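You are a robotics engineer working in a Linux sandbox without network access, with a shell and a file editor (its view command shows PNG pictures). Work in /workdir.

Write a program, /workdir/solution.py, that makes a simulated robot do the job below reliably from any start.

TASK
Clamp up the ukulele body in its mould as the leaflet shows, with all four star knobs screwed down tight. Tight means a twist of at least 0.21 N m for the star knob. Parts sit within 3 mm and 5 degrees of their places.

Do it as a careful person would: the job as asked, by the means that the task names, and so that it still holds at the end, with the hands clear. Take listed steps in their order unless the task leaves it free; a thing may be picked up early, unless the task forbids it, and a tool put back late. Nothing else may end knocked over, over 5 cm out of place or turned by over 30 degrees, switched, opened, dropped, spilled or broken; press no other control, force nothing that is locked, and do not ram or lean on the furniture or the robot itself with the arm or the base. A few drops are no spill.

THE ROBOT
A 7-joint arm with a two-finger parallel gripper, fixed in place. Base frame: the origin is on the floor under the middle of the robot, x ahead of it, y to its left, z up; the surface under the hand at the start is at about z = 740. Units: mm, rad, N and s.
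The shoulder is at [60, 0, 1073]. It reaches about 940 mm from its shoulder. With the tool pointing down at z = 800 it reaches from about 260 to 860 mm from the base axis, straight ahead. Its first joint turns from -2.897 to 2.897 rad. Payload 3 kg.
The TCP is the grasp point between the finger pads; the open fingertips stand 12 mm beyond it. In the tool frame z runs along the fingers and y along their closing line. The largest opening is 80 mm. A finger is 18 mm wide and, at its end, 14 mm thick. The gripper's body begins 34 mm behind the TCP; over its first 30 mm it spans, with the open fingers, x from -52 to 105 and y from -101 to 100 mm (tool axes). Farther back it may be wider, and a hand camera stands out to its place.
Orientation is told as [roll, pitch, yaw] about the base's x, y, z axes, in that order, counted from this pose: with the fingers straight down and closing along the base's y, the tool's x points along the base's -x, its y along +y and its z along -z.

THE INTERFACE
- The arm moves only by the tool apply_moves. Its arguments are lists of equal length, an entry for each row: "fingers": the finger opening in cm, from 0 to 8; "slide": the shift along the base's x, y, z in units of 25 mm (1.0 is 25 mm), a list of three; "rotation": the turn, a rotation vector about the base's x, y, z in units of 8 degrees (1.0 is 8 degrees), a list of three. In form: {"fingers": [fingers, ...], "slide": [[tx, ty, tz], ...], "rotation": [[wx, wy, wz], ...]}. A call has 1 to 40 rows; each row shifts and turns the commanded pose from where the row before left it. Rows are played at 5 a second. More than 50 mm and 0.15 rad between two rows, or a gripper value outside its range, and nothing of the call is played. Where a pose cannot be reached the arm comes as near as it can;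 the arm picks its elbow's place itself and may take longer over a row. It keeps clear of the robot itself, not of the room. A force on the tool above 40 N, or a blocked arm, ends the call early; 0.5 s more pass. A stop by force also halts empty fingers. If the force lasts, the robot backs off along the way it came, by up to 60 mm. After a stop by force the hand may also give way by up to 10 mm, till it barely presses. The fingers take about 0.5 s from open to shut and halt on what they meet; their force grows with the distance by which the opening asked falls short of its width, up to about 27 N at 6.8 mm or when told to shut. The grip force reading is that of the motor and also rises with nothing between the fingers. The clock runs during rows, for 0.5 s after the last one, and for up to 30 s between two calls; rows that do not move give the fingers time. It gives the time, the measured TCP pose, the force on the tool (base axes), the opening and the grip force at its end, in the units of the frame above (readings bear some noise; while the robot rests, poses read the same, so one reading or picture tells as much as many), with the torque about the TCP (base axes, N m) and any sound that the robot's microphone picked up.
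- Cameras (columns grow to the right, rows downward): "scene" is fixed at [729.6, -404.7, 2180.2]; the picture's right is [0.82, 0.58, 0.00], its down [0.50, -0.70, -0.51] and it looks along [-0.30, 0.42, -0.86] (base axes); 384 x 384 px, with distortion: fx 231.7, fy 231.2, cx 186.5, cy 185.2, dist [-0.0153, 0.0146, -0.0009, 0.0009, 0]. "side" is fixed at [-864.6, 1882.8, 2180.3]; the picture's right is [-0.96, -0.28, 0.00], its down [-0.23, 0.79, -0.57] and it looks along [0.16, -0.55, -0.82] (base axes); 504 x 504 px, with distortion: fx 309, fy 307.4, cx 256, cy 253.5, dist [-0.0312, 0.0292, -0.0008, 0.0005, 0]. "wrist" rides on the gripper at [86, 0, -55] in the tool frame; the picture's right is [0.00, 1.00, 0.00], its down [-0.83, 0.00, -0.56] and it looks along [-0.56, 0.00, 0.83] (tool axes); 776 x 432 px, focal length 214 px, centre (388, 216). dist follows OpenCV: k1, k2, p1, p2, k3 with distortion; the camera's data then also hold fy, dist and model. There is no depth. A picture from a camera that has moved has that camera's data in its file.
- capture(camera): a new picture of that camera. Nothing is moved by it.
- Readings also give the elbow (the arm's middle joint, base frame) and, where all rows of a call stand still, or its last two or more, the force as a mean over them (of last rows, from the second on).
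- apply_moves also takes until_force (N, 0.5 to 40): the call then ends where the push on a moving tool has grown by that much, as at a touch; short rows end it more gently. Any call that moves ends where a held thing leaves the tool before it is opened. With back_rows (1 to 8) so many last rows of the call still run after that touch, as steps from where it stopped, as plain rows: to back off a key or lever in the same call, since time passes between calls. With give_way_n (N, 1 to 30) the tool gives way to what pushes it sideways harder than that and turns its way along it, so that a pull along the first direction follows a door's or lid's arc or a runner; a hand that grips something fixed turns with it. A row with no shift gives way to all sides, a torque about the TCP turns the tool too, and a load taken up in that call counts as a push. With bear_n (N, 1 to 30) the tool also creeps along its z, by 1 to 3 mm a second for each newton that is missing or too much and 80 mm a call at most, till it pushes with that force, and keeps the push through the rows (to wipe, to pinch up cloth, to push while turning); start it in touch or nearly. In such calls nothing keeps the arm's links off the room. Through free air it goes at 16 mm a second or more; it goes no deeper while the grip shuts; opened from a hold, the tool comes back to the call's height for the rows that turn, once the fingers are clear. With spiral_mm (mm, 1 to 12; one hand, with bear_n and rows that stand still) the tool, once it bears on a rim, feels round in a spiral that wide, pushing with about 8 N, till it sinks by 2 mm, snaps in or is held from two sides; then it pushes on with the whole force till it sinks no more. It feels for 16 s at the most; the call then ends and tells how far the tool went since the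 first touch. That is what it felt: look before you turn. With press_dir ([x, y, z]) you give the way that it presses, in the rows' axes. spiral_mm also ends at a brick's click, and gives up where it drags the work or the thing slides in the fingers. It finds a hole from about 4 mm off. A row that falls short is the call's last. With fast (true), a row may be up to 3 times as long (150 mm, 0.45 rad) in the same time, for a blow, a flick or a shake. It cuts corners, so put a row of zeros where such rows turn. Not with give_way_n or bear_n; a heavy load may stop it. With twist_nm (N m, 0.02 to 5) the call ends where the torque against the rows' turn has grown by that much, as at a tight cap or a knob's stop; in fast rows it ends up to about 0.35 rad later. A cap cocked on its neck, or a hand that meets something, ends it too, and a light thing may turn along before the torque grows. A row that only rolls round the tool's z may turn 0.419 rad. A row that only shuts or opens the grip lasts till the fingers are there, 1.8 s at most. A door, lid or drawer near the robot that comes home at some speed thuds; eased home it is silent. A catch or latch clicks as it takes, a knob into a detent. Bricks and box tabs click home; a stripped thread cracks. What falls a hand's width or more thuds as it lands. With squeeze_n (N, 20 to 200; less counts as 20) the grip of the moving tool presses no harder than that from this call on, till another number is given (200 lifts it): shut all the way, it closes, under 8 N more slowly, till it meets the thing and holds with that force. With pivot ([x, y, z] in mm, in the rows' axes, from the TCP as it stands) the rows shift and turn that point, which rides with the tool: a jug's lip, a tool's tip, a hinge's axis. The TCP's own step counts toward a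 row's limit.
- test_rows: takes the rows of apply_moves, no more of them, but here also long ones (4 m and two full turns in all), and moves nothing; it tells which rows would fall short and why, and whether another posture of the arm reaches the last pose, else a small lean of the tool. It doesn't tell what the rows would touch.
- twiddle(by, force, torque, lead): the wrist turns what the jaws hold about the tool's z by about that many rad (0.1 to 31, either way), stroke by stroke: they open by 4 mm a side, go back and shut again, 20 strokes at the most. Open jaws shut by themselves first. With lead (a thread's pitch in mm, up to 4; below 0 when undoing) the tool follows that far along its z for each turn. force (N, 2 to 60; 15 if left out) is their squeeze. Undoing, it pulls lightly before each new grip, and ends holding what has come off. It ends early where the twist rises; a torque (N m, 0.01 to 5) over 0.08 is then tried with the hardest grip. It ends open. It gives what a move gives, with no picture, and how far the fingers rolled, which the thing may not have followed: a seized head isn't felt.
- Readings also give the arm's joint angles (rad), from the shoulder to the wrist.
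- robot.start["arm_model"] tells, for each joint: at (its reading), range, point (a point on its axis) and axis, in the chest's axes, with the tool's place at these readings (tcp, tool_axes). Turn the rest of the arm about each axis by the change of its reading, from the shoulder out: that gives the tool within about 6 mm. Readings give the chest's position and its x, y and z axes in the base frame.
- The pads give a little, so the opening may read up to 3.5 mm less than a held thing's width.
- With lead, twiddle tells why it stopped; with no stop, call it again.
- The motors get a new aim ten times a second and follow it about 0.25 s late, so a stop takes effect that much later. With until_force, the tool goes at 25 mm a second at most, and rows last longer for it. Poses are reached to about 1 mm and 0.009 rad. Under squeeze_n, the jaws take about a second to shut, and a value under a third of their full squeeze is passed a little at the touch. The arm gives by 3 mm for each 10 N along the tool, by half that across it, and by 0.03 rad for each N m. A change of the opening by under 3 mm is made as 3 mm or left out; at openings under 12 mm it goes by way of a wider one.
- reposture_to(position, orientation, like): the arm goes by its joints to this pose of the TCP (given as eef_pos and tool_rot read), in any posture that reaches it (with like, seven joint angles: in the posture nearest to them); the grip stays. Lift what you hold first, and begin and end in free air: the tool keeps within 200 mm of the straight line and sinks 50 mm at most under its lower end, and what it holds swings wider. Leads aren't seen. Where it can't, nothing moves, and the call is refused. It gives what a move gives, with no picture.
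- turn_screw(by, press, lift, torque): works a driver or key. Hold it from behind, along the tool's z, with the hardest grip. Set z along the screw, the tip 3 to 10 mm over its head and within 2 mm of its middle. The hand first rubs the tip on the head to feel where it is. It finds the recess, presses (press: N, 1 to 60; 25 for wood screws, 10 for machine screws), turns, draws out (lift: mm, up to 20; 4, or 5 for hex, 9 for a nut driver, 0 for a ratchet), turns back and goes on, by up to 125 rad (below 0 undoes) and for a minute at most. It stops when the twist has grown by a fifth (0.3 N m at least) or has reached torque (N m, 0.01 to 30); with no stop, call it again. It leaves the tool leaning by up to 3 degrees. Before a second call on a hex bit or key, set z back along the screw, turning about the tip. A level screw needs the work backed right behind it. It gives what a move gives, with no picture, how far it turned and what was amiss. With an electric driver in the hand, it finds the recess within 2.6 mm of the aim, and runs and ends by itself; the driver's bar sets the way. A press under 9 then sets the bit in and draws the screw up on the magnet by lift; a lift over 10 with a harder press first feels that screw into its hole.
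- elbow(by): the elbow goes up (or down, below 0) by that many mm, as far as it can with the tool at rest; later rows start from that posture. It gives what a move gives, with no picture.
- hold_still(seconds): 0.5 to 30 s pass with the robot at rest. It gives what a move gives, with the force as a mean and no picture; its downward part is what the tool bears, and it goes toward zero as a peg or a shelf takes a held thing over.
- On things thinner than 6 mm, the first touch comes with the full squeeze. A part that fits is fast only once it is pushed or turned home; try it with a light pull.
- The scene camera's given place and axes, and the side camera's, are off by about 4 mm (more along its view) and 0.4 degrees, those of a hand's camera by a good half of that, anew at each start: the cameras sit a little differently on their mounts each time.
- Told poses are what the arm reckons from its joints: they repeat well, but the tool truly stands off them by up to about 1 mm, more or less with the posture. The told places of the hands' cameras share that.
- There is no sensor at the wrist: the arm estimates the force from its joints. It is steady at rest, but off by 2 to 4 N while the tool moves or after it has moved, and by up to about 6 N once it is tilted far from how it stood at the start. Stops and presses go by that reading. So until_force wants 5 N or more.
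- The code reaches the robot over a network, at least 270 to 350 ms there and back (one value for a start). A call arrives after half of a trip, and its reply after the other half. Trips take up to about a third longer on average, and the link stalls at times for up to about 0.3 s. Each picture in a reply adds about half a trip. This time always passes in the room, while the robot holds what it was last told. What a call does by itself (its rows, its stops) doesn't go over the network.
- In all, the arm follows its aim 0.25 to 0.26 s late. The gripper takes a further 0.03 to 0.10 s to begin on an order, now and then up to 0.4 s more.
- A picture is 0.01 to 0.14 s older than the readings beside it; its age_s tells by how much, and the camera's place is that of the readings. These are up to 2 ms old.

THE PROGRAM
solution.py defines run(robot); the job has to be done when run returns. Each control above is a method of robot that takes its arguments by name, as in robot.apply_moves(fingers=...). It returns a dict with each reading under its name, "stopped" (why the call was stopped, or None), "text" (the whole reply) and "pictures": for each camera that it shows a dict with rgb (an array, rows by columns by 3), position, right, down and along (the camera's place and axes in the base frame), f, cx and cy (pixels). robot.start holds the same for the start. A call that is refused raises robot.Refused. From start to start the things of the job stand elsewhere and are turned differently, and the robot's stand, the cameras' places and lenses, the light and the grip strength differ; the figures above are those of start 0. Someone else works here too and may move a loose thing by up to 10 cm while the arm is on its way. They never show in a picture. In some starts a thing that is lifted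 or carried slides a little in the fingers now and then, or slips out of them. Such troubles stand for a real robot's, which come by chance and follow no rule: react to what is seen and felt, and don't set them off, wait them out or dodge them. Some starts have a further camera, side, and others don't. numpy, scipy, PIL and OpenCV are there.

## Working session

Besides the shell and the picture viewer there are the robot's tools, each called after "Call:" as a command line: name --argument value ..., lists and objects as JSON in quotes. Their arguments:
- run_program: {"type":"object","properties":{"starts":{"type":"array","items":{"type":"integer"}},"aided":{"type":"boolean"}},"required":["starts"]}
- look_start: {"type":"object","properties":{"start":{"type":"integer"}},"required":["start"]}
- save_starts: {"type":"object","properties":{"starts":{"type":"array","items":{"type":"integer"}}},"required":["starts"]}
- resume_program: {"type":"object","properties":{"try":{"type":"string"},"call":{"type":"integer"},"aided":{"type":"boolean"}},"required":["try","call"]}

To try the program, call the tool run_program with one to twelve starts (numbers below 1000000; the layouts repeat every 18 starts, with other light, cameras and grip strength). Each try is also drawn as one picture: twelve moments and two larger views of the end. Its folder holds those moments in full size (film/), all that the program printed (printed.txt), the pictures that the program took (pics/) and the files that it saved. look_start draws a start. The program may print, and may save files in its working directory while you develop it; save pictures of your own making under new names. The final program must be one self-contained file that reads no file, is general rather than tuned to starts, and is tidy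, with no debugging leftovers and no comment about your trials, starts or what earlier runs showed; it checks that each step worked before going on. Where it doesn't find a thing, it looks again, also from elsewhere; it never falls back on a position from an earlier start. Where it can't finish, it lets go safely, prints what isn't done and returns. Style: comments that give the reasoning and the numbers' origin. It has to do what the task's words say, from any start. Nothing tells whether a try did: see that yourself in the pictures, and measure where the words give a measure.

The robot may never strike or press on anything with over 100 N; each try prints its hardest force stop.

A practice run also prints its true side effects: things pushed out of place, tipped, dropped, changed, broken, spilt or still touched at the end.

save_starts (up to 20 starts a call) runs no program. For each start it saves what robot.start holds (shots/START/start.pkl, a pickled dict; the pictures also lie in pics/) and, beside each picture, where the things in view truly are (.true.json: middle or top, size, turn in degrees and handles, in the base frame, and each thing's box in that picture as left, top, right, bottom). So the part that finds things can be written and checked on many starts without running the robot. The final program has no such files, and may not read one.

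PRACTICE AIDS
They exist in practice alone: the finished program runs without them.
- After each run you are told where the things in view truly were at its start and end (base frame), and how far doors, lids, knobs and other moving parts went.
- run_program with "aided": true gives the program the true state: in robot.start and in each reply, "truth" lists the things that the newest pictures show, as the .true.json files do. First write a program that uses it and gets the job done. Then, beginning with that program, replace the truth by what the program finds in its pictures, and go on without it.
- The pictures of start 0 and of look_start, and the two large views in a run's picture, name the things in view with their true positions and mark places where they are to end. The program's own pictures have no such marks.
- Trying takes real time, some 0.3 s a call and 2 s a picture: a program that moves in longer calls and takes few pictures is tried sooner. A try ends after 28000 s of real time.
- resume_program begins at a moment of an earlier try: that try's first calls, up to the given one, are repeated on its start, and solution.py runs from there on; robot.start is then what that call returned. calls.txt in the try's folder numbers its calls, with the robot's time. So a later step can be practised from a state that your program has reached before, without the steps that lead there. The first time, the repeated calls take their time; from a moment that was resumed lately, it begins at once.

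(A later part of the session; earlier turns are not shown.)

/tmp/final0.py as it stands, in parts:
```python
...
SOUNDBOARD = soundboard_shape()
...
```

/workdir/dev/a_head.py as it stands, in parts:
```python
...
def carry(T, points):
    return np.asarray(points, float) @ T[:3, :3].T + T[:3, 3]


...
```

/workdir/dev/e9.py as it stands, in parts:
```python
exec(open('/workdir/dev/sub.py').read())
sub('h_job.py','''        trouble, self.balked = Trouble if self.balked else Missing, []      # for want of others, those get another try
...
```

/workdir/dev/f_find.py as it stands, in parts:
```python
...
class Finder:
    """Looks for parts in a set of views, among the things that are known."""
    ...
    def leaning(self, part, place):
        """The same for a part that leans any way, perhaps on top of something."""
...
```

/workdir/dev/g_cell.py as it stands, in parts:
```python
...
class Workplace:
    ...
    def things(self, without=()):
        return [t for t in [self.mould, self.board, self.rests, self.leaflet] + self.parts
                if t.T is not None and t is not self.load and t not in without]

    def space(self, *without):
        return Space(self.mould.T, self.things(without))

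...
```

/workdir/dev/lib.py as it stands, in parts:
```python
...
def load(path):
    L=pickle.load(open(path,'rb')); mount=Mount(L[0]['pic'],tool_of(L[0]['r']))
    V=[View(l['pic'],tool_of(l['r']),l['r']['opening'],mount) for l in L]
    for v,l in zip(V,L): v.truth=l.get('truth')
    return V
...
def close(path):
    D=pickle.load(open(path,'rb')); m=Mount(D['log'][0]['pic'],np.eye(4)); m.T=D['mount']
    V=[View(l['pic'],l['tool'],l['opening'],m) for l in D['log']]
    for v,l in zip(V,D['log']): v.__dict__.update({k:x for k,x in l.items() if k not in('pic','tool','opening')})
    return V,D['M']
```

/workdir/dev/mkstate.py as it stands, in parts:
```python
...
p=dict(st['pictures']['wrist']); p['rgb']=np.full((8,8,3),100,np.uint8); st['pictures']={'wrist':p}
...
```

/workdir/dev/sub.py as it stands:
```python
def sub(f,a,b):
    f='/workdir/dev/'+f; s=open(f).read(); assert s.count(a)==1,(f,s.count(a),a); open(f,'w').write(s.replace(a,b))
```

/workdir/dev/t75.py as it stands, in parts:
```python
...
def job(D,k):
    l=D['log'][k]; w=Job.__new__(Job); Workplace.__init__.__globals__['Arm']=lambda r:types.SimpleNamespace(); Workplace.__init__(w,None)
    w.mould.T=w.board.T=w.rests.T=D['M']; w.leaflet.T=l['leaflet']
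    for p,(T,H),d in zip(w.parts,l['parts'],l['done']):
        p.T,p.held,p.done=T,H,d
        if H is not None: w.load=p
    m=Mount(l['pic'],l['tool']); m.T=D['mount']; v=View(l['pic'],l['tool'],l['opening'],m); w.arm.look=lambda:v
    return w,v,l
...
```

View /workdir/runs/060_start241/film.png

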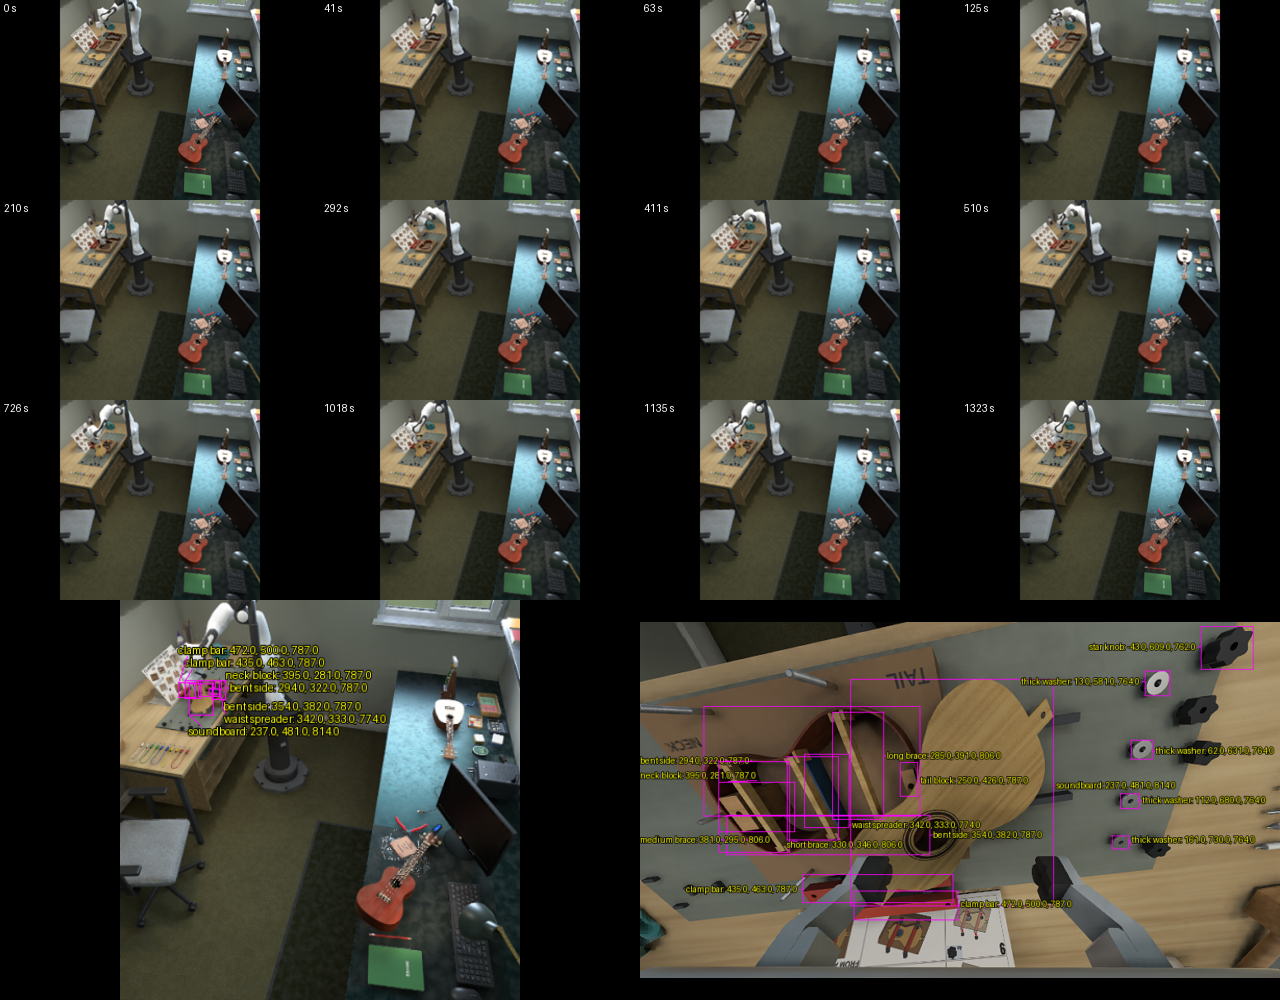

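```bash
cd /workdir; cat dev/f_plan.py; cat dev/c_zkit.py
```

```text
# ----------------------------------------------------------------------------
# Planning how a part gets to its seat
# ----------------------------------------------------------------------------
def backed(tool, by):
    return shifted(tool, -by * tool[:3, 2])


def outstretched(lean):
    """The hand leaning by so many degrees to point along +x, camera up. The lower edge of its fingertips
    is then at x = -9, z = 12 in the tool's frame."""
    return rot(Y * deg(-lean)) @ rot(Z * np.pi) @ DOWN


class Move:
    """Takes a part, seen as lying at `start`, with a grip and brings it to `end`."""

    def __init__(self, cost, grip, start, end):
        self.cost, self.grip, self.start, self.end = cost, grip, start, end


class Planner:
    """A part that lies badly is first set down in one of the `staged` poses and taken anew: leaning the
    hand one way to take it and the other way to set it down turns it over by up to a right angle."""
    HOVER = 50.0      # the hand closes in on a part from this far
    DROP = 2.5        # where the hand can't get lower, a part may be let go this far above a free spot

    def __init__(self, chain, space, part, seat, staged, balked):
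        self.chain, self.space, self.part, self.seat, self.staged = chain, space, part, seat, functools.cache(staged)
        self.balked, self.known = balked, {}

    def slant_cost(self, tools):
        """Beyond 57 degrees, or 40 about its own x, the hand's body would be on the bench. Leaning out
        of the arm's plane takes much turning of the wrist."""
        down, rolled = -tools[..., 2, 2], np.abs(tools[..., 2, 1])
        aside = np.abs(np.sum(tools[..., :3, 2] * unit(np.cross(Z, tools[..., :3, 3] - self.chain.shoulder)), -1))
        fine = (down > 0.54) & (rolled < 0.65) & (self.chain.slack(tools) > 2)
        return np.where(fine, 2 * (1 - down) + 2 * rolled + 0.5 * aside, np.inf)

    def room_cost(self, tool, opening):
        """Grows as the hand nears things and the joints their ends; infinite where it won't do, or has failed twice."""
        if sum(np.all(np.less(apart(tool, T), (4, 0.12))) for T in self.balked) > 1:
            return np.inf
        clear = self.space.hand_clear(tool, opening)
        q = self.chain.posture(tool) if clear > 0.8 else None
        if q is None or self.chain.posture(backed(tool, self.HOVER)) is None:
            return np.inf
        clear = min([clear, self.space.balls_clear(self.chain.balls(q)) - 5]
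                    + [self.space.hand_clear(backed(tool, by), opening) for by in (12, 28, self.HOVER)])
        joints = (0.3 / max(q[3] - 0.3, 0.1) + 0.1 / self.chain.fold_left(q) + 0.2 / self.chain.roll_left(q)
                  + 0.5 * abs(q[4]))
        return 3 / clear + joints if clear > 0.8 else np.inf

    def easiest(self, poses, costs, tool, opening):
        """The cheapest of the first three poses of the part at which the hand can be with this grip."""
        found = []
        if np.any(costs < np.inf):      # the bench alone rules out most poses, and is quickly tested
            costs = np.where(self.space.over_ground(poses @ tool, hand_boxes(opening)) > 0.8, costs, np.inf)
        for k in np.argsort(costs):
            if np.isinf(costs[k]) or len(found) == 3:
                break
            cost = costs[k] + self.room_cost(poses[k] @ tool, opening)
            found += [(cost, poses[k])] if cost < np.inf else []
        return min(found, key=lambda f: f[0], default=(np.inf, None))

    def resting(self, tool, opening):
        """Where to put the part down with the tool at this pose in its frame, or None."""
        ends = np.reshape([S @ self.part.twins for S in self.staged()], (-1, 4, 4))
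        for drop in (self.DROP, 3 * self.DROP, 8 * self.DROP):
            poses = pose(drop * Z) @ ends
            costs = self.slant_cost(poses @ tool) + 3 * (np.abs(ends[:, 2, 2]) < 0.9)      # best upright
            end = self.easiest(poses, costs, tool, opening)[1]
            if end is not None:
                return raised(end, -drop)

    def arrivals(self, stops):
        """The grips and the end poses for the first move of a way with that many stops, the least cost
        of each pair of them, and a store for the best end of each grip."""
        if stops not in self.known:
            grips, ends = self.part.grips, [(self.seat, 0.0)]
            if stops:
                onward = [(S, self.way(S, stops - 1, 2)) for S in self.staged()]
                grips, ends = self.part.holds, [(raised(S, self.DROP), move.cost) for S, move in onward if move]
            later = np.repeat([cost for _, cost in ends], len(self.part.twins))
            ends = np.reshape([S @ self.part.twins for S, _ in ends], (-1, 4, 4))
            self.known[stops] = grips, ends, np.array([self.slant_cost(ends @ grip.T) + later for grip in grips]), {}
        return self.known[stops]

    def way(self, T, stops, enough=10):
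        """The first move of a way from T to the seat with that many stops, or None."""
        grips, ends, leaving, best = self.arrivals(stops)
        starts, found = T @ self.part.twins, []
        taking = self.slant_cost(starts @ np.array([grip.T for grip in grips])[:, None])
        least = [grip.cost for grip in grips] + taking.min(1) + leaving.min(1, initial=np.inf)
        for k in np.argsort(least)[:np.sum(least < np.inf)]:
            if k not in best:
                best[k] = self.easiest(ends, leaving[k], grips[k].T, grips[k].after)
            more, end = best[k]
            if end is not None:
                cost, start = self.easiest(starts, taking[k], grips[k].T, grips[k].before)
                if start is not None:
                    end = raised(end, -self.DROP) if stops else end
                    found.append(Move(grips[k].cost + cost + more, grips[k], start, end))
            if len(found) == enough:
                break
        return min(found, key=lambda move: move.cost, default=None)

    def takeable(self, T):
        """Whether any proper grip gets at the part."""
        starts = T @ self.part.twins
        return any(self.easiest(starts, self.slant_cost(starts @ grip.T), grip.T, grip.before)[1] is not None
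                   for grip in self.part.holds)

    def leaning(self, point):
        """The hand at a point, leaning out from the robot as it must far out or next to the leaflet."""
        bearing = np.arctan2(point[1], point[0] - self.chain.shoulder[0])
        leans = [rot(Z * bearing) @ rot(deg([aside, -out, 0])) for out in (0, 8, 15, 22, 30, 38, 46)
                 for aside in (0, -12, 12, -24, 24, -36, 36)]
        return np.array([pose(point, lean @ rot(Z * deg(spin)) @ DOWN) for lean in leans for spin in range(0, 360, 10)])

    def askew_grip(self, T, cloud, tool):
        """What comes between the pads with the hand at `tool`, as a grip; None if too little does."""
        part, local = self.part, inv(T) @ tool
        # The pads have to meet two faces that the jaws can span, within the angle at which they hold by friction.
        size = part.high - part.low
        square = np.abs(local[:3, 1] @ part.twins[:, :3, :3]).max(0) * (size < 60)
        skew = np.arccos(min(1, square.max()))
        if skew > deg(35):
            return None
        x, y, z = carry(inv(tool), cloud).T
        passed, under = (np.abs(x) < 11) & (z < 14), (np.abs(x) < 8) & (np.abs(z - 3) < 8)
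        # A pad that doesn't reach some way down its face would only push the part off.
        firm = y[under & (z < 7)]
        if not len(firm) or np.ptp(firm) < 0.88 * size[square.argmax()]:
            return None
        if z[passed].min() < -25 or np.ptp(y[passed]) > 68:      # too tall or too wide for the jaws
            return None
        cells = len(np.unique(np.round(x[under] / 3) + 10 * np.round(z[under] / 3)))      # 36 fill a pad
        at = local[:3, 3] + local[:3, 1] * (y[passed].min() + y[passed].max()) / 2
        # The wider the whole part is along the closing line, the more it swings as the pads square it up.
        cost = 40 / cells + 4 * skew + (np.linalg.norm(at - part.middle) + np.ptp(y)) / 20
        return Grip(at, local[:3, 1], np.ptp(y[passed]), local[:3, 2], cost, True) if cells > 7 else None

    def wrenches(self, T):
        """Grips for a long brick that lies crosswise and far out. The hand leans outwards and goes round it
        at a slant, and the jaws turn it square to them as they shut."""
        size, up, grips = self.part.high - self.part.low, T[2, :3].round(), []
        if size[0] < 90 or not self.part.faces or np.abs(T[2, 1:3]).max() < 0.995:
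            return []
        top, width = pose(up * size / 2, np.c_[X, np.cross(up, X), up]), np.abs(np.cross(up, X)) @ size
        slants = [way * deg(angle) for way in (1, -1) for angle in range(25, 56, 5)]
        for end, along, slant, lean, under in itertools.product((0, np.pi), range(-18, 19, 6), slants, (30, 38, 46),
                                                                (5, 8, 12)):
            # At the level of the part's top, a leaning finger is 2 to 2.6 times as broad as it reaches under it.
            opening = (width + 2.6 * under * abs(np.sin(slant))) / np.cos(slant) + 8
            if opening < 80 and abs(along) + abs(np.sin(slant)) * opening / 2 + under < size[0] / 2:
                hand = pose(-under * Z, outstretched(lean)) @ pose((9, 0, -12))
                square = top @ flat(along, 0, 0, end) @ hand
                grip = Grip(square[:3, 3], square[:3, 1], width, square[:3, 2], 16 / under + abs(slant))
                grip.T, grip.before = top @ flat(along, 0, 0, end + slant) @ hand, opening
                grips.append(grip)
        return grips

    def slides(self, start, end, clear):
        """Whether the part has room to slide or turn from one pose to another."""
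        return all(self.space.thing_clear(self.part, raised(P, 6)) > clear for P in between(start, end, 20)[::-1])

    def gets_at(self, T, grips):
        """Those of the grips that the hand can make on the part."""
        tools = T @ np.reshape([grip.T for grip in grips], (-1, 4, 4))
        return [grip for grip, tool, cost in zip(grips, tools, self.slant_cost(tools))
                if cost < np.inf and self.room_cost(tool, grip.before) < np.inf and self.slides(T, tool @ grip.held, 1)]

    def anyhow(self, T):
        """A move that fetches a part which no proper grip gets at, or None."""
        part, grips = self.part, self.gets_at(T, self.wrenches(T))
        cloud = carry(T, np.vstack([prism.skin(2.5) for prism in part.shape]))
        along = np.arange(-36, 37, 12)
        along = along[np.abs(along) < part.radius - 12, None] * np.eye(3)[np.argmax(part.high - part.low)]
        for point, back in itertools.product(carry(T, part.middle + along), (0, 6, 12, 20)):
            tools = self.leaning(point)
            tools[:, :3, 3] -= back * tools[:, :3, 2]
            tools[:, 2, 3] += np.maximum(0, 2 - self.space.over_ground(tools, hand_boxes(40)))
            grips += [self.askew_grip(T, cloud, tool) for tool in tools[self.slant_cost(tools) < np.inf]]
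        options, found = [(grip.cost + self.slant_cost(T @ grip.T), grip) for grip in grips if grip], []
        for cost, grip in sorted(options, key=lambda option: option[0]):
            cost += self.room_cost(T @ grip.T, grip.before) if cost < np.inf else 0
            end = self.resting(inv(grip.held), grip.after) if cost < np.inf else None
            found += [Move(cost, grip, T, end)] if end is not None else []
            if len(found) == 25:
                break
        return min(found, key=lambda move: move.cost, default=None)

    def presses(self, T):
        """Grips that don't close. The hand leans outwards and a little aside: one fingertip hangs behind the
        part's end to push it, and the other bears on its top to steer it. Yields each with those two points."""
        part, points = self.part, carry(T, self.part.skin)
        top = np.r_[part.centre(T)[:2], points[:, 2].max()]
        bearing, under = np.arctan2(top[1], top[0] - self.chain.shoulder[0]), min(7, np.ptp(points[:, 2]) / 2)
        choices = itertools.product((66, 46, 26, 16), (1, -1), (0, -3, -6), range(-20, 21, 4), (34, 42))
        for opening, way, outwards, aside, lean in choices:
            level = flat(*top, bearing + deg(aside)) @ pose(outwards * X)
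            x, y, _ = carry(inv(level), points).T
            ahead, back = way * level[:3, 1], np.min(way * y[np.abs(x) < 8], initial=0)
            heel = level[:3, 3] + (back - 3) * ahead - under * Z
            R = level[:3, :3] @ rot(X * way * np.arcsin(under / opening)) @ outstretched(lean)
            tool = pose(heel - R @ [-9, way * opening / 2, 12], R)
            toe = carry(tool, (-9, -way * opening / 2, 12))
            depths = part.shape[0].depths(carry(inv(T), [heel + 9 * ahead, toe - 3 * Z]))
            if np.sum(depths > 2.5) == 2 and self.room_cost(tool, opening) < np.inf:
                local = inv(T) @ tool
                yield Grip(local[:3, 3], local[:3, 1], opening, local[:3, 2]), np.array([heel, toe])

    def dragging(self, T):
        """For a part too far out for any grip: a move that slides it to where many get at it, or None."""
        part, chain, shifts = self.part, self.chain, range(-98, 99, 7)
        steps = np.array([(x, y, 0, 0, 0, deg(turn)) for x in shifts for y in shifts for turn in range(-40, 41, 10)])
        aims, grips = np.array([nudged(T, step) for step in steps]), part.holds + self.wrenches(T)

        @functools.cache
        def ease(k):
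            """How many grips get at the part afterwards, if its way is free. It turns half as far as the hand."""
            end = nudged(T, steps[k] * [1, 1, 1, 1, 1, 0.5])
            return len(self.gets_at(end, grips)) if self.slides(T, end, 3) else 0

        def follows(k, grip):
            """Whether the arm can follow from the posture that it begins in."""
            q = chain.posture(T @ grip.T)
            for P in between(T, aims[k], 20):
                q = chain.solve(P @ grip.T, q)
                if q is None or chain.roll_left(q) < 0.1 or self.space.hand_clear(P @ grip.T, grip.width) < 5:
                    return False
            return True

        options = []
        for grip, tips in self.presses(T):
            # It follows only while both fingertips go mostly ahead: the better, the further apart they are
            # and the shorter the way is.
            ways = np.array([(aims @ np.r_[carry(inv(T), tip), 1])[:, :3] - tip for tip in tips])
            ahead = np.min(unit(ways) @ unit(tips[1] - tips[0]), 0)
            slack = np.minimum(chain.slack(aims @ grip.T), chain.slack(T @ grip.T))
            score = np.minimum(slack, 10) + 20 * ahead + (grip.width - np.linalg.norm(steps, axis=1)) / 4
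            options += [(score[k] + 10 * np.log(ease(k)), k, grip)
                        for k in np.flatnonzero((slack > 3) & (ahead > 0.75)) if ease(k)]
        say('ends', sorted({(ease(k), *(steps[k] * DEG)[[0, 1, 5]].round().tolist()) for _, k, _ in options})[::-1][:25])  #DBG
        for score, k, grip in sorted(options, key=lambda option: -option[0]):
            if follows(k, grip):
                say('drag', score, steps[k] * DEG, ease(k), ease.cache_info(), grip.width, grip.T[:3, 3], chain.slack(np.array([T, aims[k]]) @ grip.T), np.degrees(np.arccos(-(T @ grip.T)[2, 2])))  #DBG
                return Move(-score, grip, T, aims[k])

    def pulling(self, T):
        """For a part that lies too close to something for any grip: a move that bears on its top with the
        lower edge of the shut fingertips and slides it into the open, or None."""
        part, headings = self.part, deg(np.arange(0, 360, 15))
        top, foot = (np.r_[part.centre(T)[:2], end(carry(T, part.skin)[:, 2])] for end in (max, min))
        half, tools = np.min((part.high - part.low)[np.abs(T[2, :3]) < 0.7]) / 2, []
        for heading, back, lean in itertools.product(headings, (0, 3, 6, 15), (0, 6, 12, 24, 36, 46)):
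            # Where the edge hangs behind the part, the face of the fingertips bears instead, if it is nearly level.
            under = max(0, back - half) * np.tan(deg(lean))
            if under < 1.3 and (lean < 12 or back < 0.6 * half):
                tools.append(flat(*top, heading) @ pose((-back, 0, -under), outstretched(lean)) @ pose((9, 0, -12)))
        costs = [self.room_cost(tool, 0) for tool in tools]
        tools = [inv(T) @ tools[k] for k in np.argsort(costs)[:20] if costs[k] < np.inf]
        grips = part.grips + part.holds[len(part.grips)::41]      # a sample of the many will do

        def ease(way):
            """How many grips get at it afterwards, the shorter the way the better. It may go off the
            workboard's edge, but not off anything higher."""
            track, end = np.linspace(foot, foot + way, 9), shifted(T, way)
            if foot[2] > BOARD + 2 and cdist(track, self.space.cloud).min(1).max() > 6 or not self.slides(T, end, 0.1):
                return 0
            return len(self.gets_at(raised(end, -np.ptp(self.space.level(track))), grips)) / (60 + np.linalg.norm(way))

        ways = [length * rot(Z * heading) @ X for length in (20, 40, 70, 110) for heading in headings if tools]
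        ways = sorted([(ease(way), way) for way in ways], key=lambda found: -found[0])
        for (rating, way), tool in itertools.product(ways, tools):
            if rating and all(self.room_cost(P @ tool, 0) < np.inf for P in between(T, shifted(T, way), 12)):
                return Move(0, Grip(tool[:3, 3], tool[:3, 1], 0, tool[:3, 2]), T, shifted(T, way))


# ----------------------------------------------------------------------------
# The parts: where each waits, where it belongs and how it is held
# ----------------------------------------------------------------------------
EMPTY = 0.5      # the opening reads 0 with nothing between the pads, and 1.3 or more on a side's wall


class Grip:
    """The tool's pose in a part's frame, the width between the pads, and how much it is disliked.
    In a grip that is `askew` the part may turn as the pads close on it; one that `grazes` is for a thin part."""

    def __init__(self, at, closing, width, approach=-Z, cost=0.0, askew=False, grazes=False):
        y = unit(closing)
        self.T, self.width, self.cost = pose(at, np.c_[np.cross(y, approach), y, approach]), width, cost
        self.held = inv(self.T)      # the part's pose in the tool's frame once the jaws are shut
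        # Room for a millimetre or two of error on each side; under 12 mm the jaws take a detour.
        self.before, self.after = max(13, width + 8), max(13, width + 5)
        # The pads give by up to 3.5 mm.
        self.askew, self.grazes, self.least = askew, grazes, max(EMPTY, 0 if askew else width - 5)


def from_above(at, closing, width, cost=0.0, leans=(0,)):
    """Grips from above with the camera on either side, leaning about the closing line."""
    return [Grip(at, side * np.array(closing, float), width, rot(unit(closing) * deg(lean)) @ -Z, cost + abs(lean) / 10)
            for side in (1, -1) for lean in leans]


def all_round(T, size, axis):
    """Grips on two opposite faces of a box at T, from every direction and on any patch of them."""
    closing, u, v = np.roll(T[:3, :3].T, -axis, 0)
    half = np.roll(size, -axis) / 2

    def face(across):
        return np.array([a * u + b * v for a in across(half[1]) for b in across(half[2])])

    samples, grips = face(lambda h: np.linspace(-h, h, int(h) + 3)), []
    # On a small face the pad's middle may well lie beyond the edge. A long part held far from its middle swings.
    patches = face(lambda h: np.linspace(-1, 1, 5) * (h + 3.5 if h < 8 else h if h < 60 else 30))
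    angles = deg([a + b for a in range(0, 360, 90) for b in (0, 18, 36, 45, 54, 72)])
    for angle, patch in itertools.product(angles, patches):
        approach = rot(closing * angle) @ u
        # A pad is 18 mm square with its middle 3 mm beyond the TCP. It needs a span to hold a part against turning.
        local = (samples - patch) @ np.c_[np.cross(closing, approach), approach]
        under = local[np.abs(local).max(1) < 8]
        span = np.linalg.norm(np.ptp(under, axis=0)) if len(under) else 0
        if span > 6:
            at, cost = T[:3, 3] + patch - 3 * approach, 12 / span + np.linalg.norm(patch) / 40
            grips += [Grip(at, side * closing, size[axis], approach, cost) for side in (1, -1)]
    return grips


def turns(count, over=False):
    """The turns about z, and the flips, that leave a part looking the same."""
    return np.array([pose(R=rot(Z * 2 * np.pi * k / count) @ flip)
                     for k in range(count) for flip in ([np.eye(3), rot(X * np.pi)] if over else [np.eye(3)])])


class Part(Thing):
    """`home` (its rest on the workboard, if it has one) and `seat` are in the mould's frame. `depth` is
    how far it slides from meeting its pins or pocket to its seat, `over` the height at which it is clear
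    of all. `grips` serve to seat it. `ups` are its directions that may point up when it lies loose, and
    `faces` the boxes (pose, size, closing axis) by which it can be turned over."""

    def __init__(self, name, shape, home, seat, twins, grips, depth, over, ups=(Z,), faces=()):
        super().__init__(name, shape)
        self.home, self.seat, self.twins, self.grips = home, seat, twins, grips
        self.depth, self.over, self.ups, self.faces = depth, over, ups, faces
        self.radius = np.linalg.norm(self.high - self.low) / 2
        self.middle = (self.low + self.high) / 2
        self.held = None      # its pose in the tool's frame while it is in the hand
        self.last_seen = None      # its pose before it went missing

    def holds(self):
        """The grips that serve to move it about on the bench: those in which the open hand is clear of it."""
        return self.grips + [grip for face in self.faces for grip in all_round(*face)
                             if nearest(carry(inv(grip.T), self.skin), hand_boxes(grip.before)) > 2.5]

    def centre(self, T=None):
        return carry(self.T if T is None else T, self.middle)

    def strays(self, T, other):
        """How far each corner of the part at T is from its place at another pose."""
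        corners = np.where(CORNERS, self.low, self.high)
        return carry(T, corners) - carry(other, corners)

    def stances(self, ups, step):
        """The part resting on the origin, with each of these directions up and turned by steps of about `step`."""
        count, kept = 12 * int(np.ceil(np.pi / 6 / step)), np.zeros((0, 3, 3))
        for up, k in itertools.product(ups, range(count)):
            R = rot(Z * 2 * np.pi * k / count) @ Rotation.align_vectors([Z], [up])[0].as_matrix()
            # The trace tells the angle between two rotations: twins of a kept one are left out.
            if np.einsum("kij,tij->kt", kept, R @ self.twins[:, :3, :3]).max(initial=0) < 1 + 2 * np.cos(3 / count):
                kept = np.vstack([kept, R[None]])
        return [pose(-R @ self.middle * [1, 1, 0] - Z * self.bottom(pose(R=R)), R) for R in kept]


LEANS = (0, -12, 12, -24, 24)


def side(hand):
    wall = body_outline(-1.7, 240)[:241] * [hand, 1]

    def on_wall(y):
        """A frame in the wall, with its x across it."""
        k = np.argmin(np.abs(wall[:, 1] - y))
        along = wall[k + 1] - wall[k - 1]
        return flat(*wall[k], 0, np.arctan2(-along[0], along[1]))

    # Held by its wall between two pockets, near its centre of mass. 14 mm of it stand out of the mould.
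    # Where the wall's bend changes sides, flat pads settle 1.5 degrees off its tangent.
    grips = [g for y, twist, cost in ((10, deg(1.5) * hand, 0), (20, 0, 2), (-32, 0, 8))
             for g in from_above(carry(on_wall(y), 26.5 * Z), rot(Z * twist) @ on_wall(y)[:3, 0], 2.4, cost)]
    home = flat(0, -285, BOARD + 25, -np.pi / 2) @ flat(15 * hand, -1.1, 0)
    # It may topple onto its two bouts or its two ends. Near the ends its wall is upright even then.
    return Part("bent side", side_shape(hand), home, flat(0, 0, FLOOR + 25), turns(1), grips, RIM - FLOOR, 55,
                (Z, unit([-hand, 0.167, 0]), hand * X, -Z),
                [(on_wall(y), (2.4, 16, 50), 0) for y in (-115.4, -109, -45, 15, 100, 112, 115.4)])


def block(name, shape, y):
    # The fingers sit off the middle, away from the wall, and high, to keep the hand's body above the studs.
    size = 2 * shape[0].high
    grips = [g for off in (-4.5, 4.5) for g in from_above((0, off, 26.5), X, size[0], 0, LEANS)]
    return Part(name, shape, None, flat(0, y, FLOOR + 24.5), turns(2, True), grips, PIN_TOP - FLOOR, 62,
                (Z, Y, X), [(pose(), size, axis) for axis in range(3)])


def spreader():
    return Part("waist spreader", SPREADER, None, flat(0, WAIST_PINS, FLOOR + 12), turns(2, True),
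                from_above((0, 0, 12), Y, 18.6, 0, LEANS), PIN_TOP - FLOOR, 62,
                (Z, Y, X), [(pose(), 2 * SPREADER[0].high, axis) for axis in (1, 2)])


def brace(name, length, home, y):
    # The fingertips stay just above the rests. At the medium brace's middle the neck block is in their way.
    grips = [g for off in (0, -34, 34) for g in from_above((off, 0, 8.5), Y, 7, abs(off) / 20, LEANS)]
    for grip in grips:      # the camera should face the longer end
        grip.cost += grip.T[0, 0] * grip.T[0, 3] > 0
    return Part(name, [brick(length, 7, 10)], home, flat(0, y, SIDE_TOP - 5.6), turns(2, True), grips, 9.5, 20,
                (Z, Y, X), [(pose(), (length, 7, 10), axis) for axis in (1, 2)])


def soundboard():
    # One finger goes into the sound hole and the other to the waist, where the two edges are nearest.
    # Each flat pad bridges a hollow edge and so stands off it a little. A rest runs under the hole's
    # edge, so the fingertips end level with the underside; higher still if it lies on the bare bench.
    grips = []
    for hand, (z, cost) in itertools.product((1, -1), ((10.5, 0), (11.7, 3))):
        closing = unit([hand * 52.7, 11.5, 0])
        grips += from_above(np.array([0, -44, z]) + 37.4 * closing, closing, 34.6, cost)
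    return Part("soundboard", SOUNDBOARD, flat(32, 268, 767.9, np.pi / 2), flat(0, 0, SIDE_TOP + 1.25), turns(1),
                grips, RIM_PIN_TOP - SIDE_TOP, 18)


def bar(home, y):
    # Held 10 mm off its middle, so that the camera sees the nearer hole: nothing else tells how it sits
    # lengthwise. The second grip keeps the hand's body higher, where the leaflet stands close.
    grips = [Grip((-10, 0, z), Y, 24, cost=cost) for z, cost in ((7.5, 0), (12, 0.7))]
    return Part("clamp bar", BAR, home, flat(0, y, BAR_TOP - 8), turns(2, True), grips, STUD_TOP - BAR_TOP + 16, 40,
                (Z, Y, X), [(pose(), 2 * BAR[0].high, axis) for axis in (1, 2)])


def washer(home, x, y):
    grips = from_above((0, 0, 9), Y, 22, 0, (0, -18, 18))
    # Flat on the bench it is held by the last 2 mm of the pads, whose lower corner then stands 0.9 mm above
    # the bench and `off` its middle. The more the hand has to lean, the less of the rim is left to hold.
    for lean, off, cost in ((0, 9, 2), (0, 15.5, 3), (16, 3, 5), (8, 8, 6)):
        R = rot(Y * deg(lean))
        at = np.array([off, 0, -0.6]) + R @ [-9, 0, 12]
        grips += [Grip(at, side * Y, 22, R @ -Z, cost, grazes=True) for side in (1, -1)]
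    return Part("washer", WASHER, home, flat(x, y, BAR_TOP + 1.5), turns(24, True), grips, STUD_TOP - BAR_TOP, 24)


def knob(x, y):
    # Best held on two lobes a side. Beside the workboard's edge it may have to be held askew, or high up.
    grips = [g for spin, width, cost in ((90, 26.8, 0), (0, 30.4, 0.7), (15, 29.5, 1), (-15, 29.5, 1))
             for z, more in ((8, 0), (12.5, 0.7), (16.5, 2))
             for g in from_above(z * Z, rot(Z * deg(spin)) @ X, width, cost + more)]
    grips += from_above(8 * Z, Y, 26.8, 0, (-24, 24))
    # It may lie on its top, on two lobes, or slant on two lobes and the boss. It is turned over by two lobes' tips.
    return Part("star knob", KNOB, None, flat(x, y, BAR_TOP + 3 + 9.5), turns(6), grips,
                STUD_TOP - BAR_TOP - 3, 22, (Z, Y, -Z, unit([0, 0.8, 0.6])), [(pose(3.75 * Z), (30.4, 2, 11.5), 0)])


def kit():
    """All parts, in the leaflet's order."""
    return ([side(1), side(-1), block("neck block", NECK_BLOCK, NECK_PIN), block("tail block", TAIL_BLOCK, TAIL_PIN),
             spreader(), brace("long brace", 160.5, flat(-33, -428, 765.8), 55),
             brace("short brace", 100, flat(147, -345, 765.8, np.pi / 2), -8),
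             brace("medium brace", 115, flat(147, -428, 765.8), -80), soundboard(),
             bar(BAR_HOMES[0], 56), bar(BAR_HOMES[1], -74)]
            + [washer(home, *stud) for home, stud in zip(WASHER_HOMES, STUDS)] + [knob(*stud) for stud in STUDS])
```

```bash
cd /workdir; cat dev/f_find.py; grep -n -i -B1 -A8 "soundboard" dev/c_parts.py; python3 - <<'E'
exec(open('/workdir/dev/lib.py').read())
D=pickle.load(open('runs/060_start241/close.pkl','rb')); L=D['log']
from PIL import Image
W=Image.new('RGB',(1552,864))
for i,k in enumerate((78,79,80,82)): W.paste(Image.fromarray(L[k]['pic']['rgb']),(776*(i%2),432*(i//2)))
W.save('/tmp/v.png')
print([t for t in L[80]['truth'] if t['name']=='soundboard'])
E
```

```text
# ----------------------------------------------------------------------------
# Finding things whose place isn't known
# ----------------------------------------------------------------------------
def find_leaflet(views, mould, others):
    """Tries places behind the workboard for the one where the card's front is paler (bluer) just
    within its border than just outside it. Returns the fitted pose, or None."""
    up = unit([139, 0, 262])
    flank = np.linspace(10, 280, 12)[:, None] * up
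    border = np.vstack([np.linspace(-200, 200, 16)[:, None] * Y, flank + 210 * Y, flank - 210 * Y]) + 2.5 * Z
    inwards = np.repeat([up, -Y, Y], [16, 12, 12], 0)
    spots = np.array([(x, y, BENCH) for x in range(190, 440, 6) for y in range(-220, 260, 8)])
    masks = [view.clear_of(view.hand() + others) for view in views]
    best, found = 0.45, None      # more than the thin lines of the drawings on the card can score
    for yaw in deg(np.arange(-30, 31, 2)):
        total, count = 0, 0
        for view, mask in zip(views, masks):
            inner, outer = (view.project(carry(mould, spots[:, None] + (border + by * inwards) @ rot(Z * yaw).T))
                            for by in (5, -7))
            seen = lookup(mask, inner) * lookup(mask, outer)
            step = lookup(view.image[..., 2], inner) - lookup(view.image[..., 2], outer)
            total, count = total + np.sum(np.tanh(step / 60) * seen, 1), count + seen.sum(1)
        score = total / (count + 15)
        if score.max() > best:
            best, found = score.max(), mould @ flat(*spots[score.argmax()], yaw) @ LEAFLET_FRAME
    if found is not None:
        return fit(views, LEAFLET, found, [10, 10, 0.3, 0, 0, 0.05], others, spacing=8)[0]


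def find_mould(view):
    """The mould's likeliest pose in one picture, and how well the picture bears it out."""
    spots = np.mgrid[-100:900:12, -800:800:12, 0:1].reshape(3, -1).T.astype(float)
    stances = [flat(0, 0, 0, yaw) for yaw in deg(np.arange(0, 360, 6))]
    guesses = sweep([Grain(view)], MOULD[:1], stances, spots, 12, 12)
    # The two ends look alike from afar, so each guess is tried the other way round too.
    return max((fit([view], MOULD, T @ twin, [20, 20, 5, 0, 0, 0.1], reaches=(10, 8, 5, 3, 2), spacing=5)
                for T in guesses for twin in turns(2)), key=lambda found: found[1], default=(None, 0))


def slants(part, tolerance):
    """The directions that may point up in a leaning part, so many that no corner's height changes by
    much more than the tolerance from one to the next. Nothing here props a part up by over 110 mm."""
    z, angle = np.linspace(1, -1, 1500), 2.4 * np.arange(1500)      # a spiral, evenly down the sphere
    ups = np.c_[np.sqrt(1 - z * z) * np.cos(angle), np.sqrt(1 - z * z) * np.sin(angle), z]
    # A thin part is taken as thicker, so that its roll is tried in steps too.
    corners = np.where(CORNERS, -1, 1) * np.maximum(part.high - part.middle, 1.8 * tolerance)
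    ups, kept = np.vstack([part.ups, ups[np.ptp(ups @ part.skin.T, axis=1) < 110]]), []
    while len(ups):
        kept.append(ups[0])
        twins = part.twins[:, :3, :3] @ ups[0]
        ups = ups[np.abs((ups[:, None] - twins) @ corners.T).max(2).min(1) > tolerance]
    return kept


class Finder:
    """Looks for parts in a set of views, among the things that are known."""

    def __init__(self, views, known, space):
        self.views, self.space = views, space
        self.others = [(thing.screen, thing.T) for thing in known]
        floor, standing = ([(t.shape, t.T) for t in known if t.done == done] for done in (True, False))
        self.grains = [Grain(view, standing, floor) for view in views]

    def spots(self, centres, radius, cell):
        """Places to lie on, a cell apart within a radius of the centres: on the bench, and at each level of the
        work in the mould. Those that most views don't see are left out."""
        xy = np.array(centres)[:, :2]
        (x0, y0), (x1, y1) = xy.min(0) - radius, xy.max(0) + radius + 1
        spots = np.mgrid[x0:x1:cell, y0:y1:cell, 0:1].reshape(3, -1).T
        spots = spots[cdist(spots[:, :2], xy).min(1) <= radius]
        on_mould = self.space.on_mould(spots)
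        on_bench = (spots + self.space.level(spots)[:, None] * Z)[~on_mould]
        spots = np.vstack([on_bench] + [spots[on_mould] + z * Z for z in LEDGES])
        seen = sum(~hidden_by(self.others, spots + 15 * Z, view.eye) for view in self.views)
        return spots[2 * seen >= len(self.views)]

    def places(self, part, centres, radius, most):
        """The likeliest places of a part that lies flat, by a coarse sweep."""
        cell, places = np.clip(part.radius / 8, 4, 6.5), []
        stances = part.stances(part.ups, 1.7 * cell / part.radius)
        for T in sweep(self.grains, part.shape[:2], stances, self.spots(centres, radius, cell), cell, 8 * most):
            if all(np.linalg.norm(part.centre(T) - place) > 20 for place in places):
                places.append(part.centre(T))
        return places[:most]

    def oddities(self, centres, radius, most):
        """The places where most looks like an unknown thing, whatever its shape and slant."""
        points, places = self.spots(centres, radius, 5) + 12 * Z, []
        if len(points):
            corners, shown = np.sum([grain.corners(points, 10) for grain in self.grains], 0)
            score = corners / (shown + 1)
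            while len(places) < most and score.max() > 0.12:      # bare bench stays under that
                places.append(points[score.argmax()])
                score[np.linalg.norm(points - places[-1], axis=1) < 30] = 0
        return places

    def lying(self, part, place):
        """(rating, pose) of a part that lies flat near a place."""
        cell = np.clip(part.radius / 20, 2.5, 5)
        stances, spots = part.stances(part.ups, 1.7 * cell / part.radius), self.spots([place], 8 * cell, cell)
        return [self.rate(part, T) for T in sweep(self.grains, part.shape[:2], stances, spots, cell, 4)]

    def leaning(self, part, place):
        """The same for a part that leans any way, perhaps on top of something."""
        cell = np.clip(part.radius / 12, 3.5, 9)
        stances = part.stances(slants(part, 2 * cell), 2 * cell / part.radius)
        spots = self.spots([place], max(10 * cell, 1.1 * part.radius), cell)
        spots = np.vstack([spots + k * cell * Z for k in ((0, 1) if part.radius < 45 else (0, 2, 4))])
        spots = spots[np.unique(np.round(spots / cell), axis=0, return_index=True)[1]]
        return [self.rate(part, T) for T in sweep(self.grains, part.shape[:2], stances, spots, cell, 12)]

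    def rate(self, part, T):
        """Fits a guess. What is sunk into the bench or stuck in another thing is an illusion."""
        T, share = fit(self.views, part.shape, T, [4, 4, 4, 0.15, 0.15, 0.15], self.others,
                       (5, 3, 2, 1.5) if part.radius < 45 else (12, 8, 8, 5, 3, 2, 1.5), max(1.5, part.radius / 25))
        if part.shape is WASHER:      # seen within 20 degrees of edge on, any straight line would suit it
            views = [view for view in self.views if abs(unit(carry(inv(T), view.eye))[2]) > 0.35]
            share = borne_out(views, WASHER, T, self.others, 1.5)
        return share - 0.05 * max(0, self.space.sunk(part, T) - 2), T


3-# mould's middle at floor level, y towards TAIL and x towards the clamp bars.
4:# A part's own origin is its middle; sides and soundboard share the cavity's x, y.
5-# ----------------------------------------------------------------------------
6-BENCH, BOARD, FLOOR, RIM = 740.0, 752.7, 762.4, 798.2      # tops of bench, workboard, cavity floor, mould
7-PIN_TOP, RIM_PIN_TOP, STUD_TOP = 776.4, 823.0, 846.0
8-THREAD, PITCH = 5.7, 1.0      # a knob slips down its M6 stud to this height above its seat
9-SIDE_TOP = FLOOR + 50
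10-BAR_TOP = SIDE_TOP + 2.5 + 16
11-LEDGES = np.array([FLOOR, RIM, SIDE_TOP + 2.5, BAR_TOP])      # where a thing may come to lie in or on the mould
12-BOARD_X, BOARD_Y = (-138.0, 232.0), 460.0
--
53-
54:def soundboard_shape():
55-    half = body_outline(1.2)[:49]
56-    half = half[half[:, 0] > 15]
57-    half = np.vstack([[12, -145], [12, -118.1], half, [12, 118.1], [12, 145]])
58-    holes = [circle(0, -44, 44, 28), circle(0, RIM_PINS, 6.6, 12), circle(0, -RIM_PINS, 6.6, 12)]
59-    return [Prism(np.vstack([half, half[::-1] * [-1, 1]]), -1.25, 1.25, holes=holes, lines="t")]
60-
61-
62-MOULD = mould_shape()
63-WORKBOARD = [box(*BOARD_X, -BOARD_Y, BOARD_Y, BENCH, BOARD)]
64:SOUNDBOARD = soundboard_shape()
65-BAR = [brick(234, 24, 16, holes=[circle(-103, 0, 7.8, 12), circle(103, 0, 7.8, 12)])]
66-WASHER = [Prism(circle(0, 0, 22, 24), -1.5, 1.5, holes=[circle(0, 0, 6.6, 12)], lines="t")]
67-
68-NECK_BLOCK = [brick(43.6, 21.7, 49, holes=[circle(0, 0, 6.6, 12)])]
69-TAIL_BLOCK = [brick(35.8, 14, 49, holes=[circle(0, 0, 6.4, 12)])]
70-SPREADER = [brick(95.6, 18.6, 24, holes=[circle(x, 0, 7, 12) for x in (-25, 25)])]
71-LOBES = 13.6 + 1.6 * np.cos(np.arange(36) * np.pi / 3)      # six lobes, one of them on the x axis
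72-KNOB = [Prism(circle(0, 0, 2, 36) * LOBES[:, None], -2, 9.5, holes=[circle(0, 0, 6.2, 12)]),
--
84-
85:# The workboard has fixed rests for bars, braces, soundboard and washers. Those of the soundboard
86-# are drawn 1.5 low, because a fingertip has to come right down to one of them.
87-BAR_HOMES = [flat(x, 0, 786.7, np.pi / 2) for x in (157, 209)]
88-WASHER_HOMES = [flat(-58 + 70 * k, 382, 764.2) for k in range(4)]
89-RESTS = ([box(x - 17, x + 17, y - 8, y + 8, BOARD, 778.7, lines="t") for x in (157, 209) for y in (-70, 70)]
90-         + [box(x - 4, x + 4, -440, -416, BOARD, 760.8, lines="t") for x in (-81, 15, 112.5, 181.5)]
91-         + [box(135, 159, y - 4, y + 4, BOARD, 760.8, lines="t") for y in (-375, -315)]
92-         + [box(x - 5, x + 5, 233, 303, BOARD, 765.1, lines="t") for x in (-38, 62)]
93-         + [Prism(circle(*T[:2, 3], 10), BOARD, 762.7, lines="t") for T in WASHER_HOMES])
[{'name': 'soundboard', 'centre': [237.0, 481.0, 814.0], 'size': [290.0, 172.0, 3.0], 'yaw': -8.0, 'tilt': 25, 'foot_top_z': [745.0, 883.0]}]
```

View /tmp/v.png

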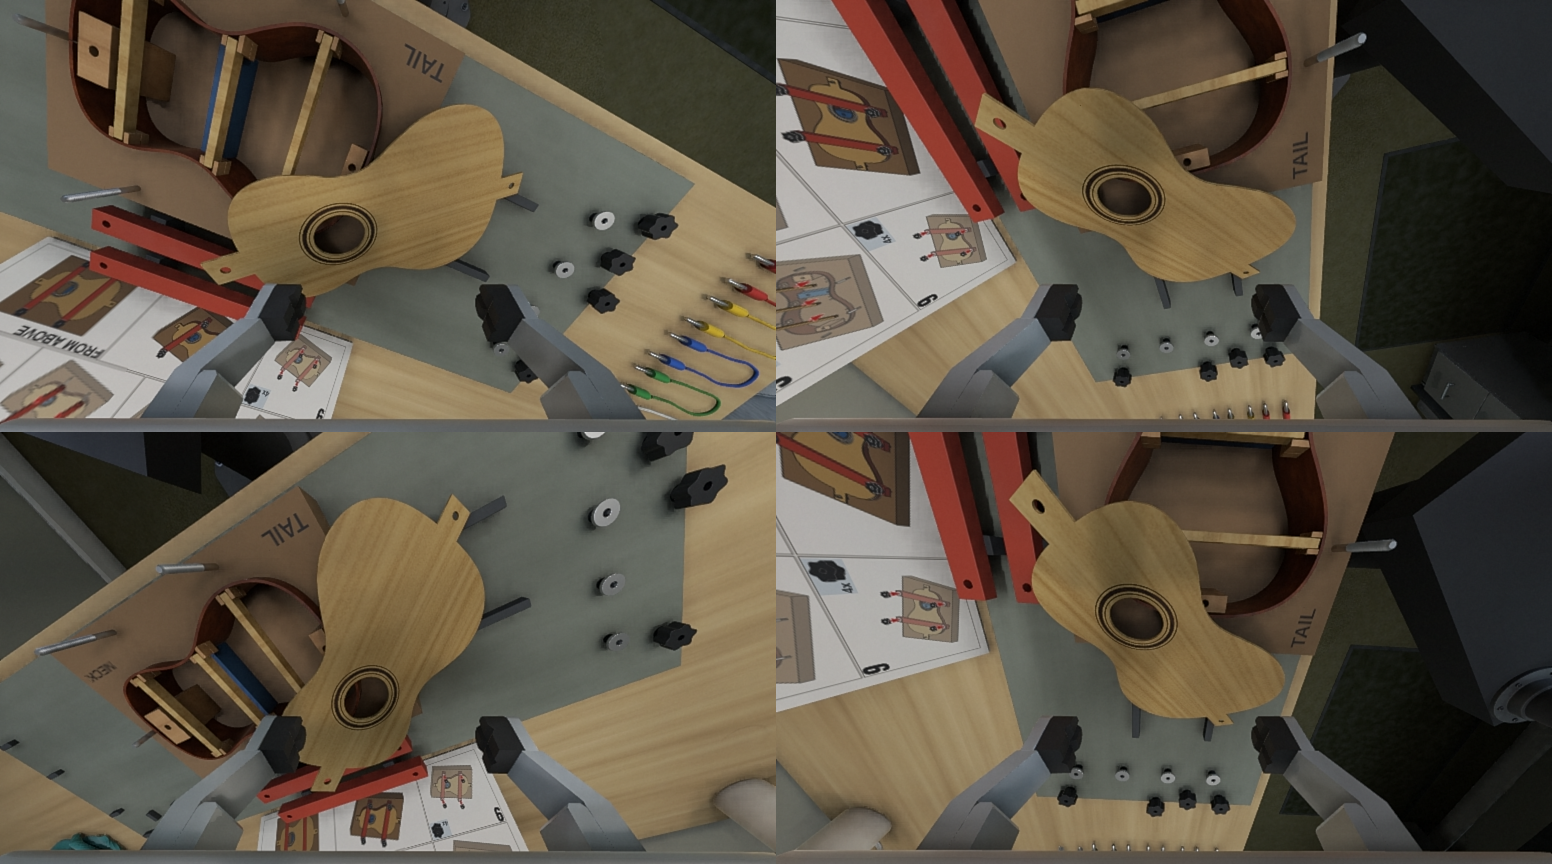

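```bash
cd /workdir; cat > /tmp/ed.py <<'E'
exec(open('/workdir/dev/sub.py').read())
sub('f_find.py','''    z, angle = np.linspace(1, -1, 1500), 2.4 * np.arange(1500)      # a spiral, evenly down the sphere
''','''    # The soundboard's outline is the same either way up, but it is too wide to turn over in a short fall.
    lowest = 0 if part.shape is SOUNDBOARD else -1
    z, angle = np.linspace(1, lowest, 1500), 2.4 * np.arange(1500)      # a spiral, evenly down the sphere
''')
E
python3 /tmp/ed.py; dev/build.sh dev/x4.py; cat dev/lib.py | head -20; cat > dev/t77.py <<'E'
__name__='x'
exec(open('/workdir/dev/t75.py').read())
D=pickle.load(open('runs/060_start241/close.pkl','rb')); L=D['log']
w,v,l=job(D,78); st=pickle.load(open('runs/060_start241/../../shots/0/start.pkl','rb')) if False else None
vs=[job(D,k)[1] for k in (71,72)]; p=w.parts[8]; p.T=None
t=time.time(); F=Finder(vs,w.things(),w.space()); g=F.leaning(p,carry(w.mould.T,[51.33,168.39,753.95])); print(time.time()-t)
for s,T in sorted(g,key=lambda x:-x[0])[:3]: print(round(s,2),T[:3,3],T[2,:3])
vs=[job(D,k)[1] for k in (76,77)]
t=time.time(); F=Finder(vs,w.things(),w.space()); g=F.leaning(p,carry(w.mould.T,[5.68,123.54,799.45])); print(time.time()-t)
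for s,T in sorted(g,key=lambda x:-x[0])[:3]: print(round(s,2),T[:3,3],T[2,:3])
pickle.dump(max(g,key=lambda x:x[0])[1],open('/tmp/T.pkl','wb'))
E
python3 dev/t77.py; cat dev/mkstate.py; ls shots | head -30
```

```text
import time
import glob,os,pickle,sys,json
_g=globals(); say=print; import numpy as np; DEG=np.array([1,1,1,57.3,57.3,57.3])
for _f in sorted(glob.glob('/workdir/dev/[a-w]_*.py')):
    exec(compile(open(_f).read(),_f,'exec'),_g)
np.set_printoptions(precision=2,suppress=True,linewidth=170)
def tool_of(r): return pose(r['eef_pos'],Rotation.from_euler('xyz',r['tool_rot']).as_matrix()@DOWN)
def load(path):
    L=pickle.load(open(path,'rb')); mount=Mount(L[0]['pic'],tool_of(L[0]['r']))
    V=[View(l['pic'],tool_of(l['r']),l['r']['opening'],mount) for l in L]
    for v,l in zip(V,L): v.truth=l.get('truth')
    return V
def grid(ims,n):
    ims=list(ims)
    while len(ims)%n: ims.append(ims[0]*0)
    return np.vstack([np.hstack(ims[k:k+n]) for k in range(0,len(ims),n)])
def show(v,C,w,h,s,bodies=(),gamma=.7,others=(),past_hand=True,spacing=2.0,pts=None,text=None):
    c=v.project(np.array(C,float))
    M=np.array([[1/s,0,c[0]-w/2/s],[0,1/s,c[1]-h/2/s]])
    im=cv2.warpAffine(np.ascontiguousarray(v.rgb[:,:,::-1]),M,(w,h),flags=cv2.INTER_CUBIC|cv2.WARP_INVERSE_MAP)
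134.62389254570007
0.94 [237.65 480.59 814.45] [-0.32 -0.28  0.91]
0.93 [237.69 480.66 814.48] [-0.32 -0.28  0.91]
0.34 [234.98 476.35 861.94] [0.54 0.07 0.84]
140.25659894943237
0.95 [237.88 480.42 814.21] [-0.32 -0.28  0.91]
0.5 [236.39 484.97 802.36] [-0.32 -0.23  0.92]
0.43 [242.4  494.44 815.04] [-0.55 -0.21  0.81]
# usage: mkstate.py run picture# ndone [call] -> dev/xs.py
exec(open('/workdir/dev/lib.py').read())
import base64,zlib
run=sys.argv[1]; D=pickle.load(open(f'/workdir/runs/{run}/close.pkl','rb')); l=D['log'][int(sys.argv[2])-1]; n=int(sys.argv[3])
st=pickle.load(open(f"/workdir/shots/{int(run.split('start')[1].split('_')[0])%18}/start.pkl",'rb'))
st={k:v for k,v in st.items() if k in('arm_model','chest position','chest axes','pictures')}
p=dict(st['pictures']['wrist']); p['rgb']=np.full((8,8,3),100,np.uint8); st['pictures']={'wrist':p}
S=dict(start=st,mount=D['mount'],M=D['M'],leaflet=l['leaflet'],parts=l['parts'],done=[k<n for k in range(19)],call=l.get('call') or int(sys.argv[4]))
open('/workdir/dev/xs.py','w').write(f"\nSTATE={base64.b64encode(zlib.compress(pickle.dumps(S))).decode()!r}\n"); print('call',S['call'])
0
1
10
11
12
13
14
15
16
17
18
19
2
20
21
22
23
24
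25
26
27
28
29
3
30
31
32
33
34
35
```

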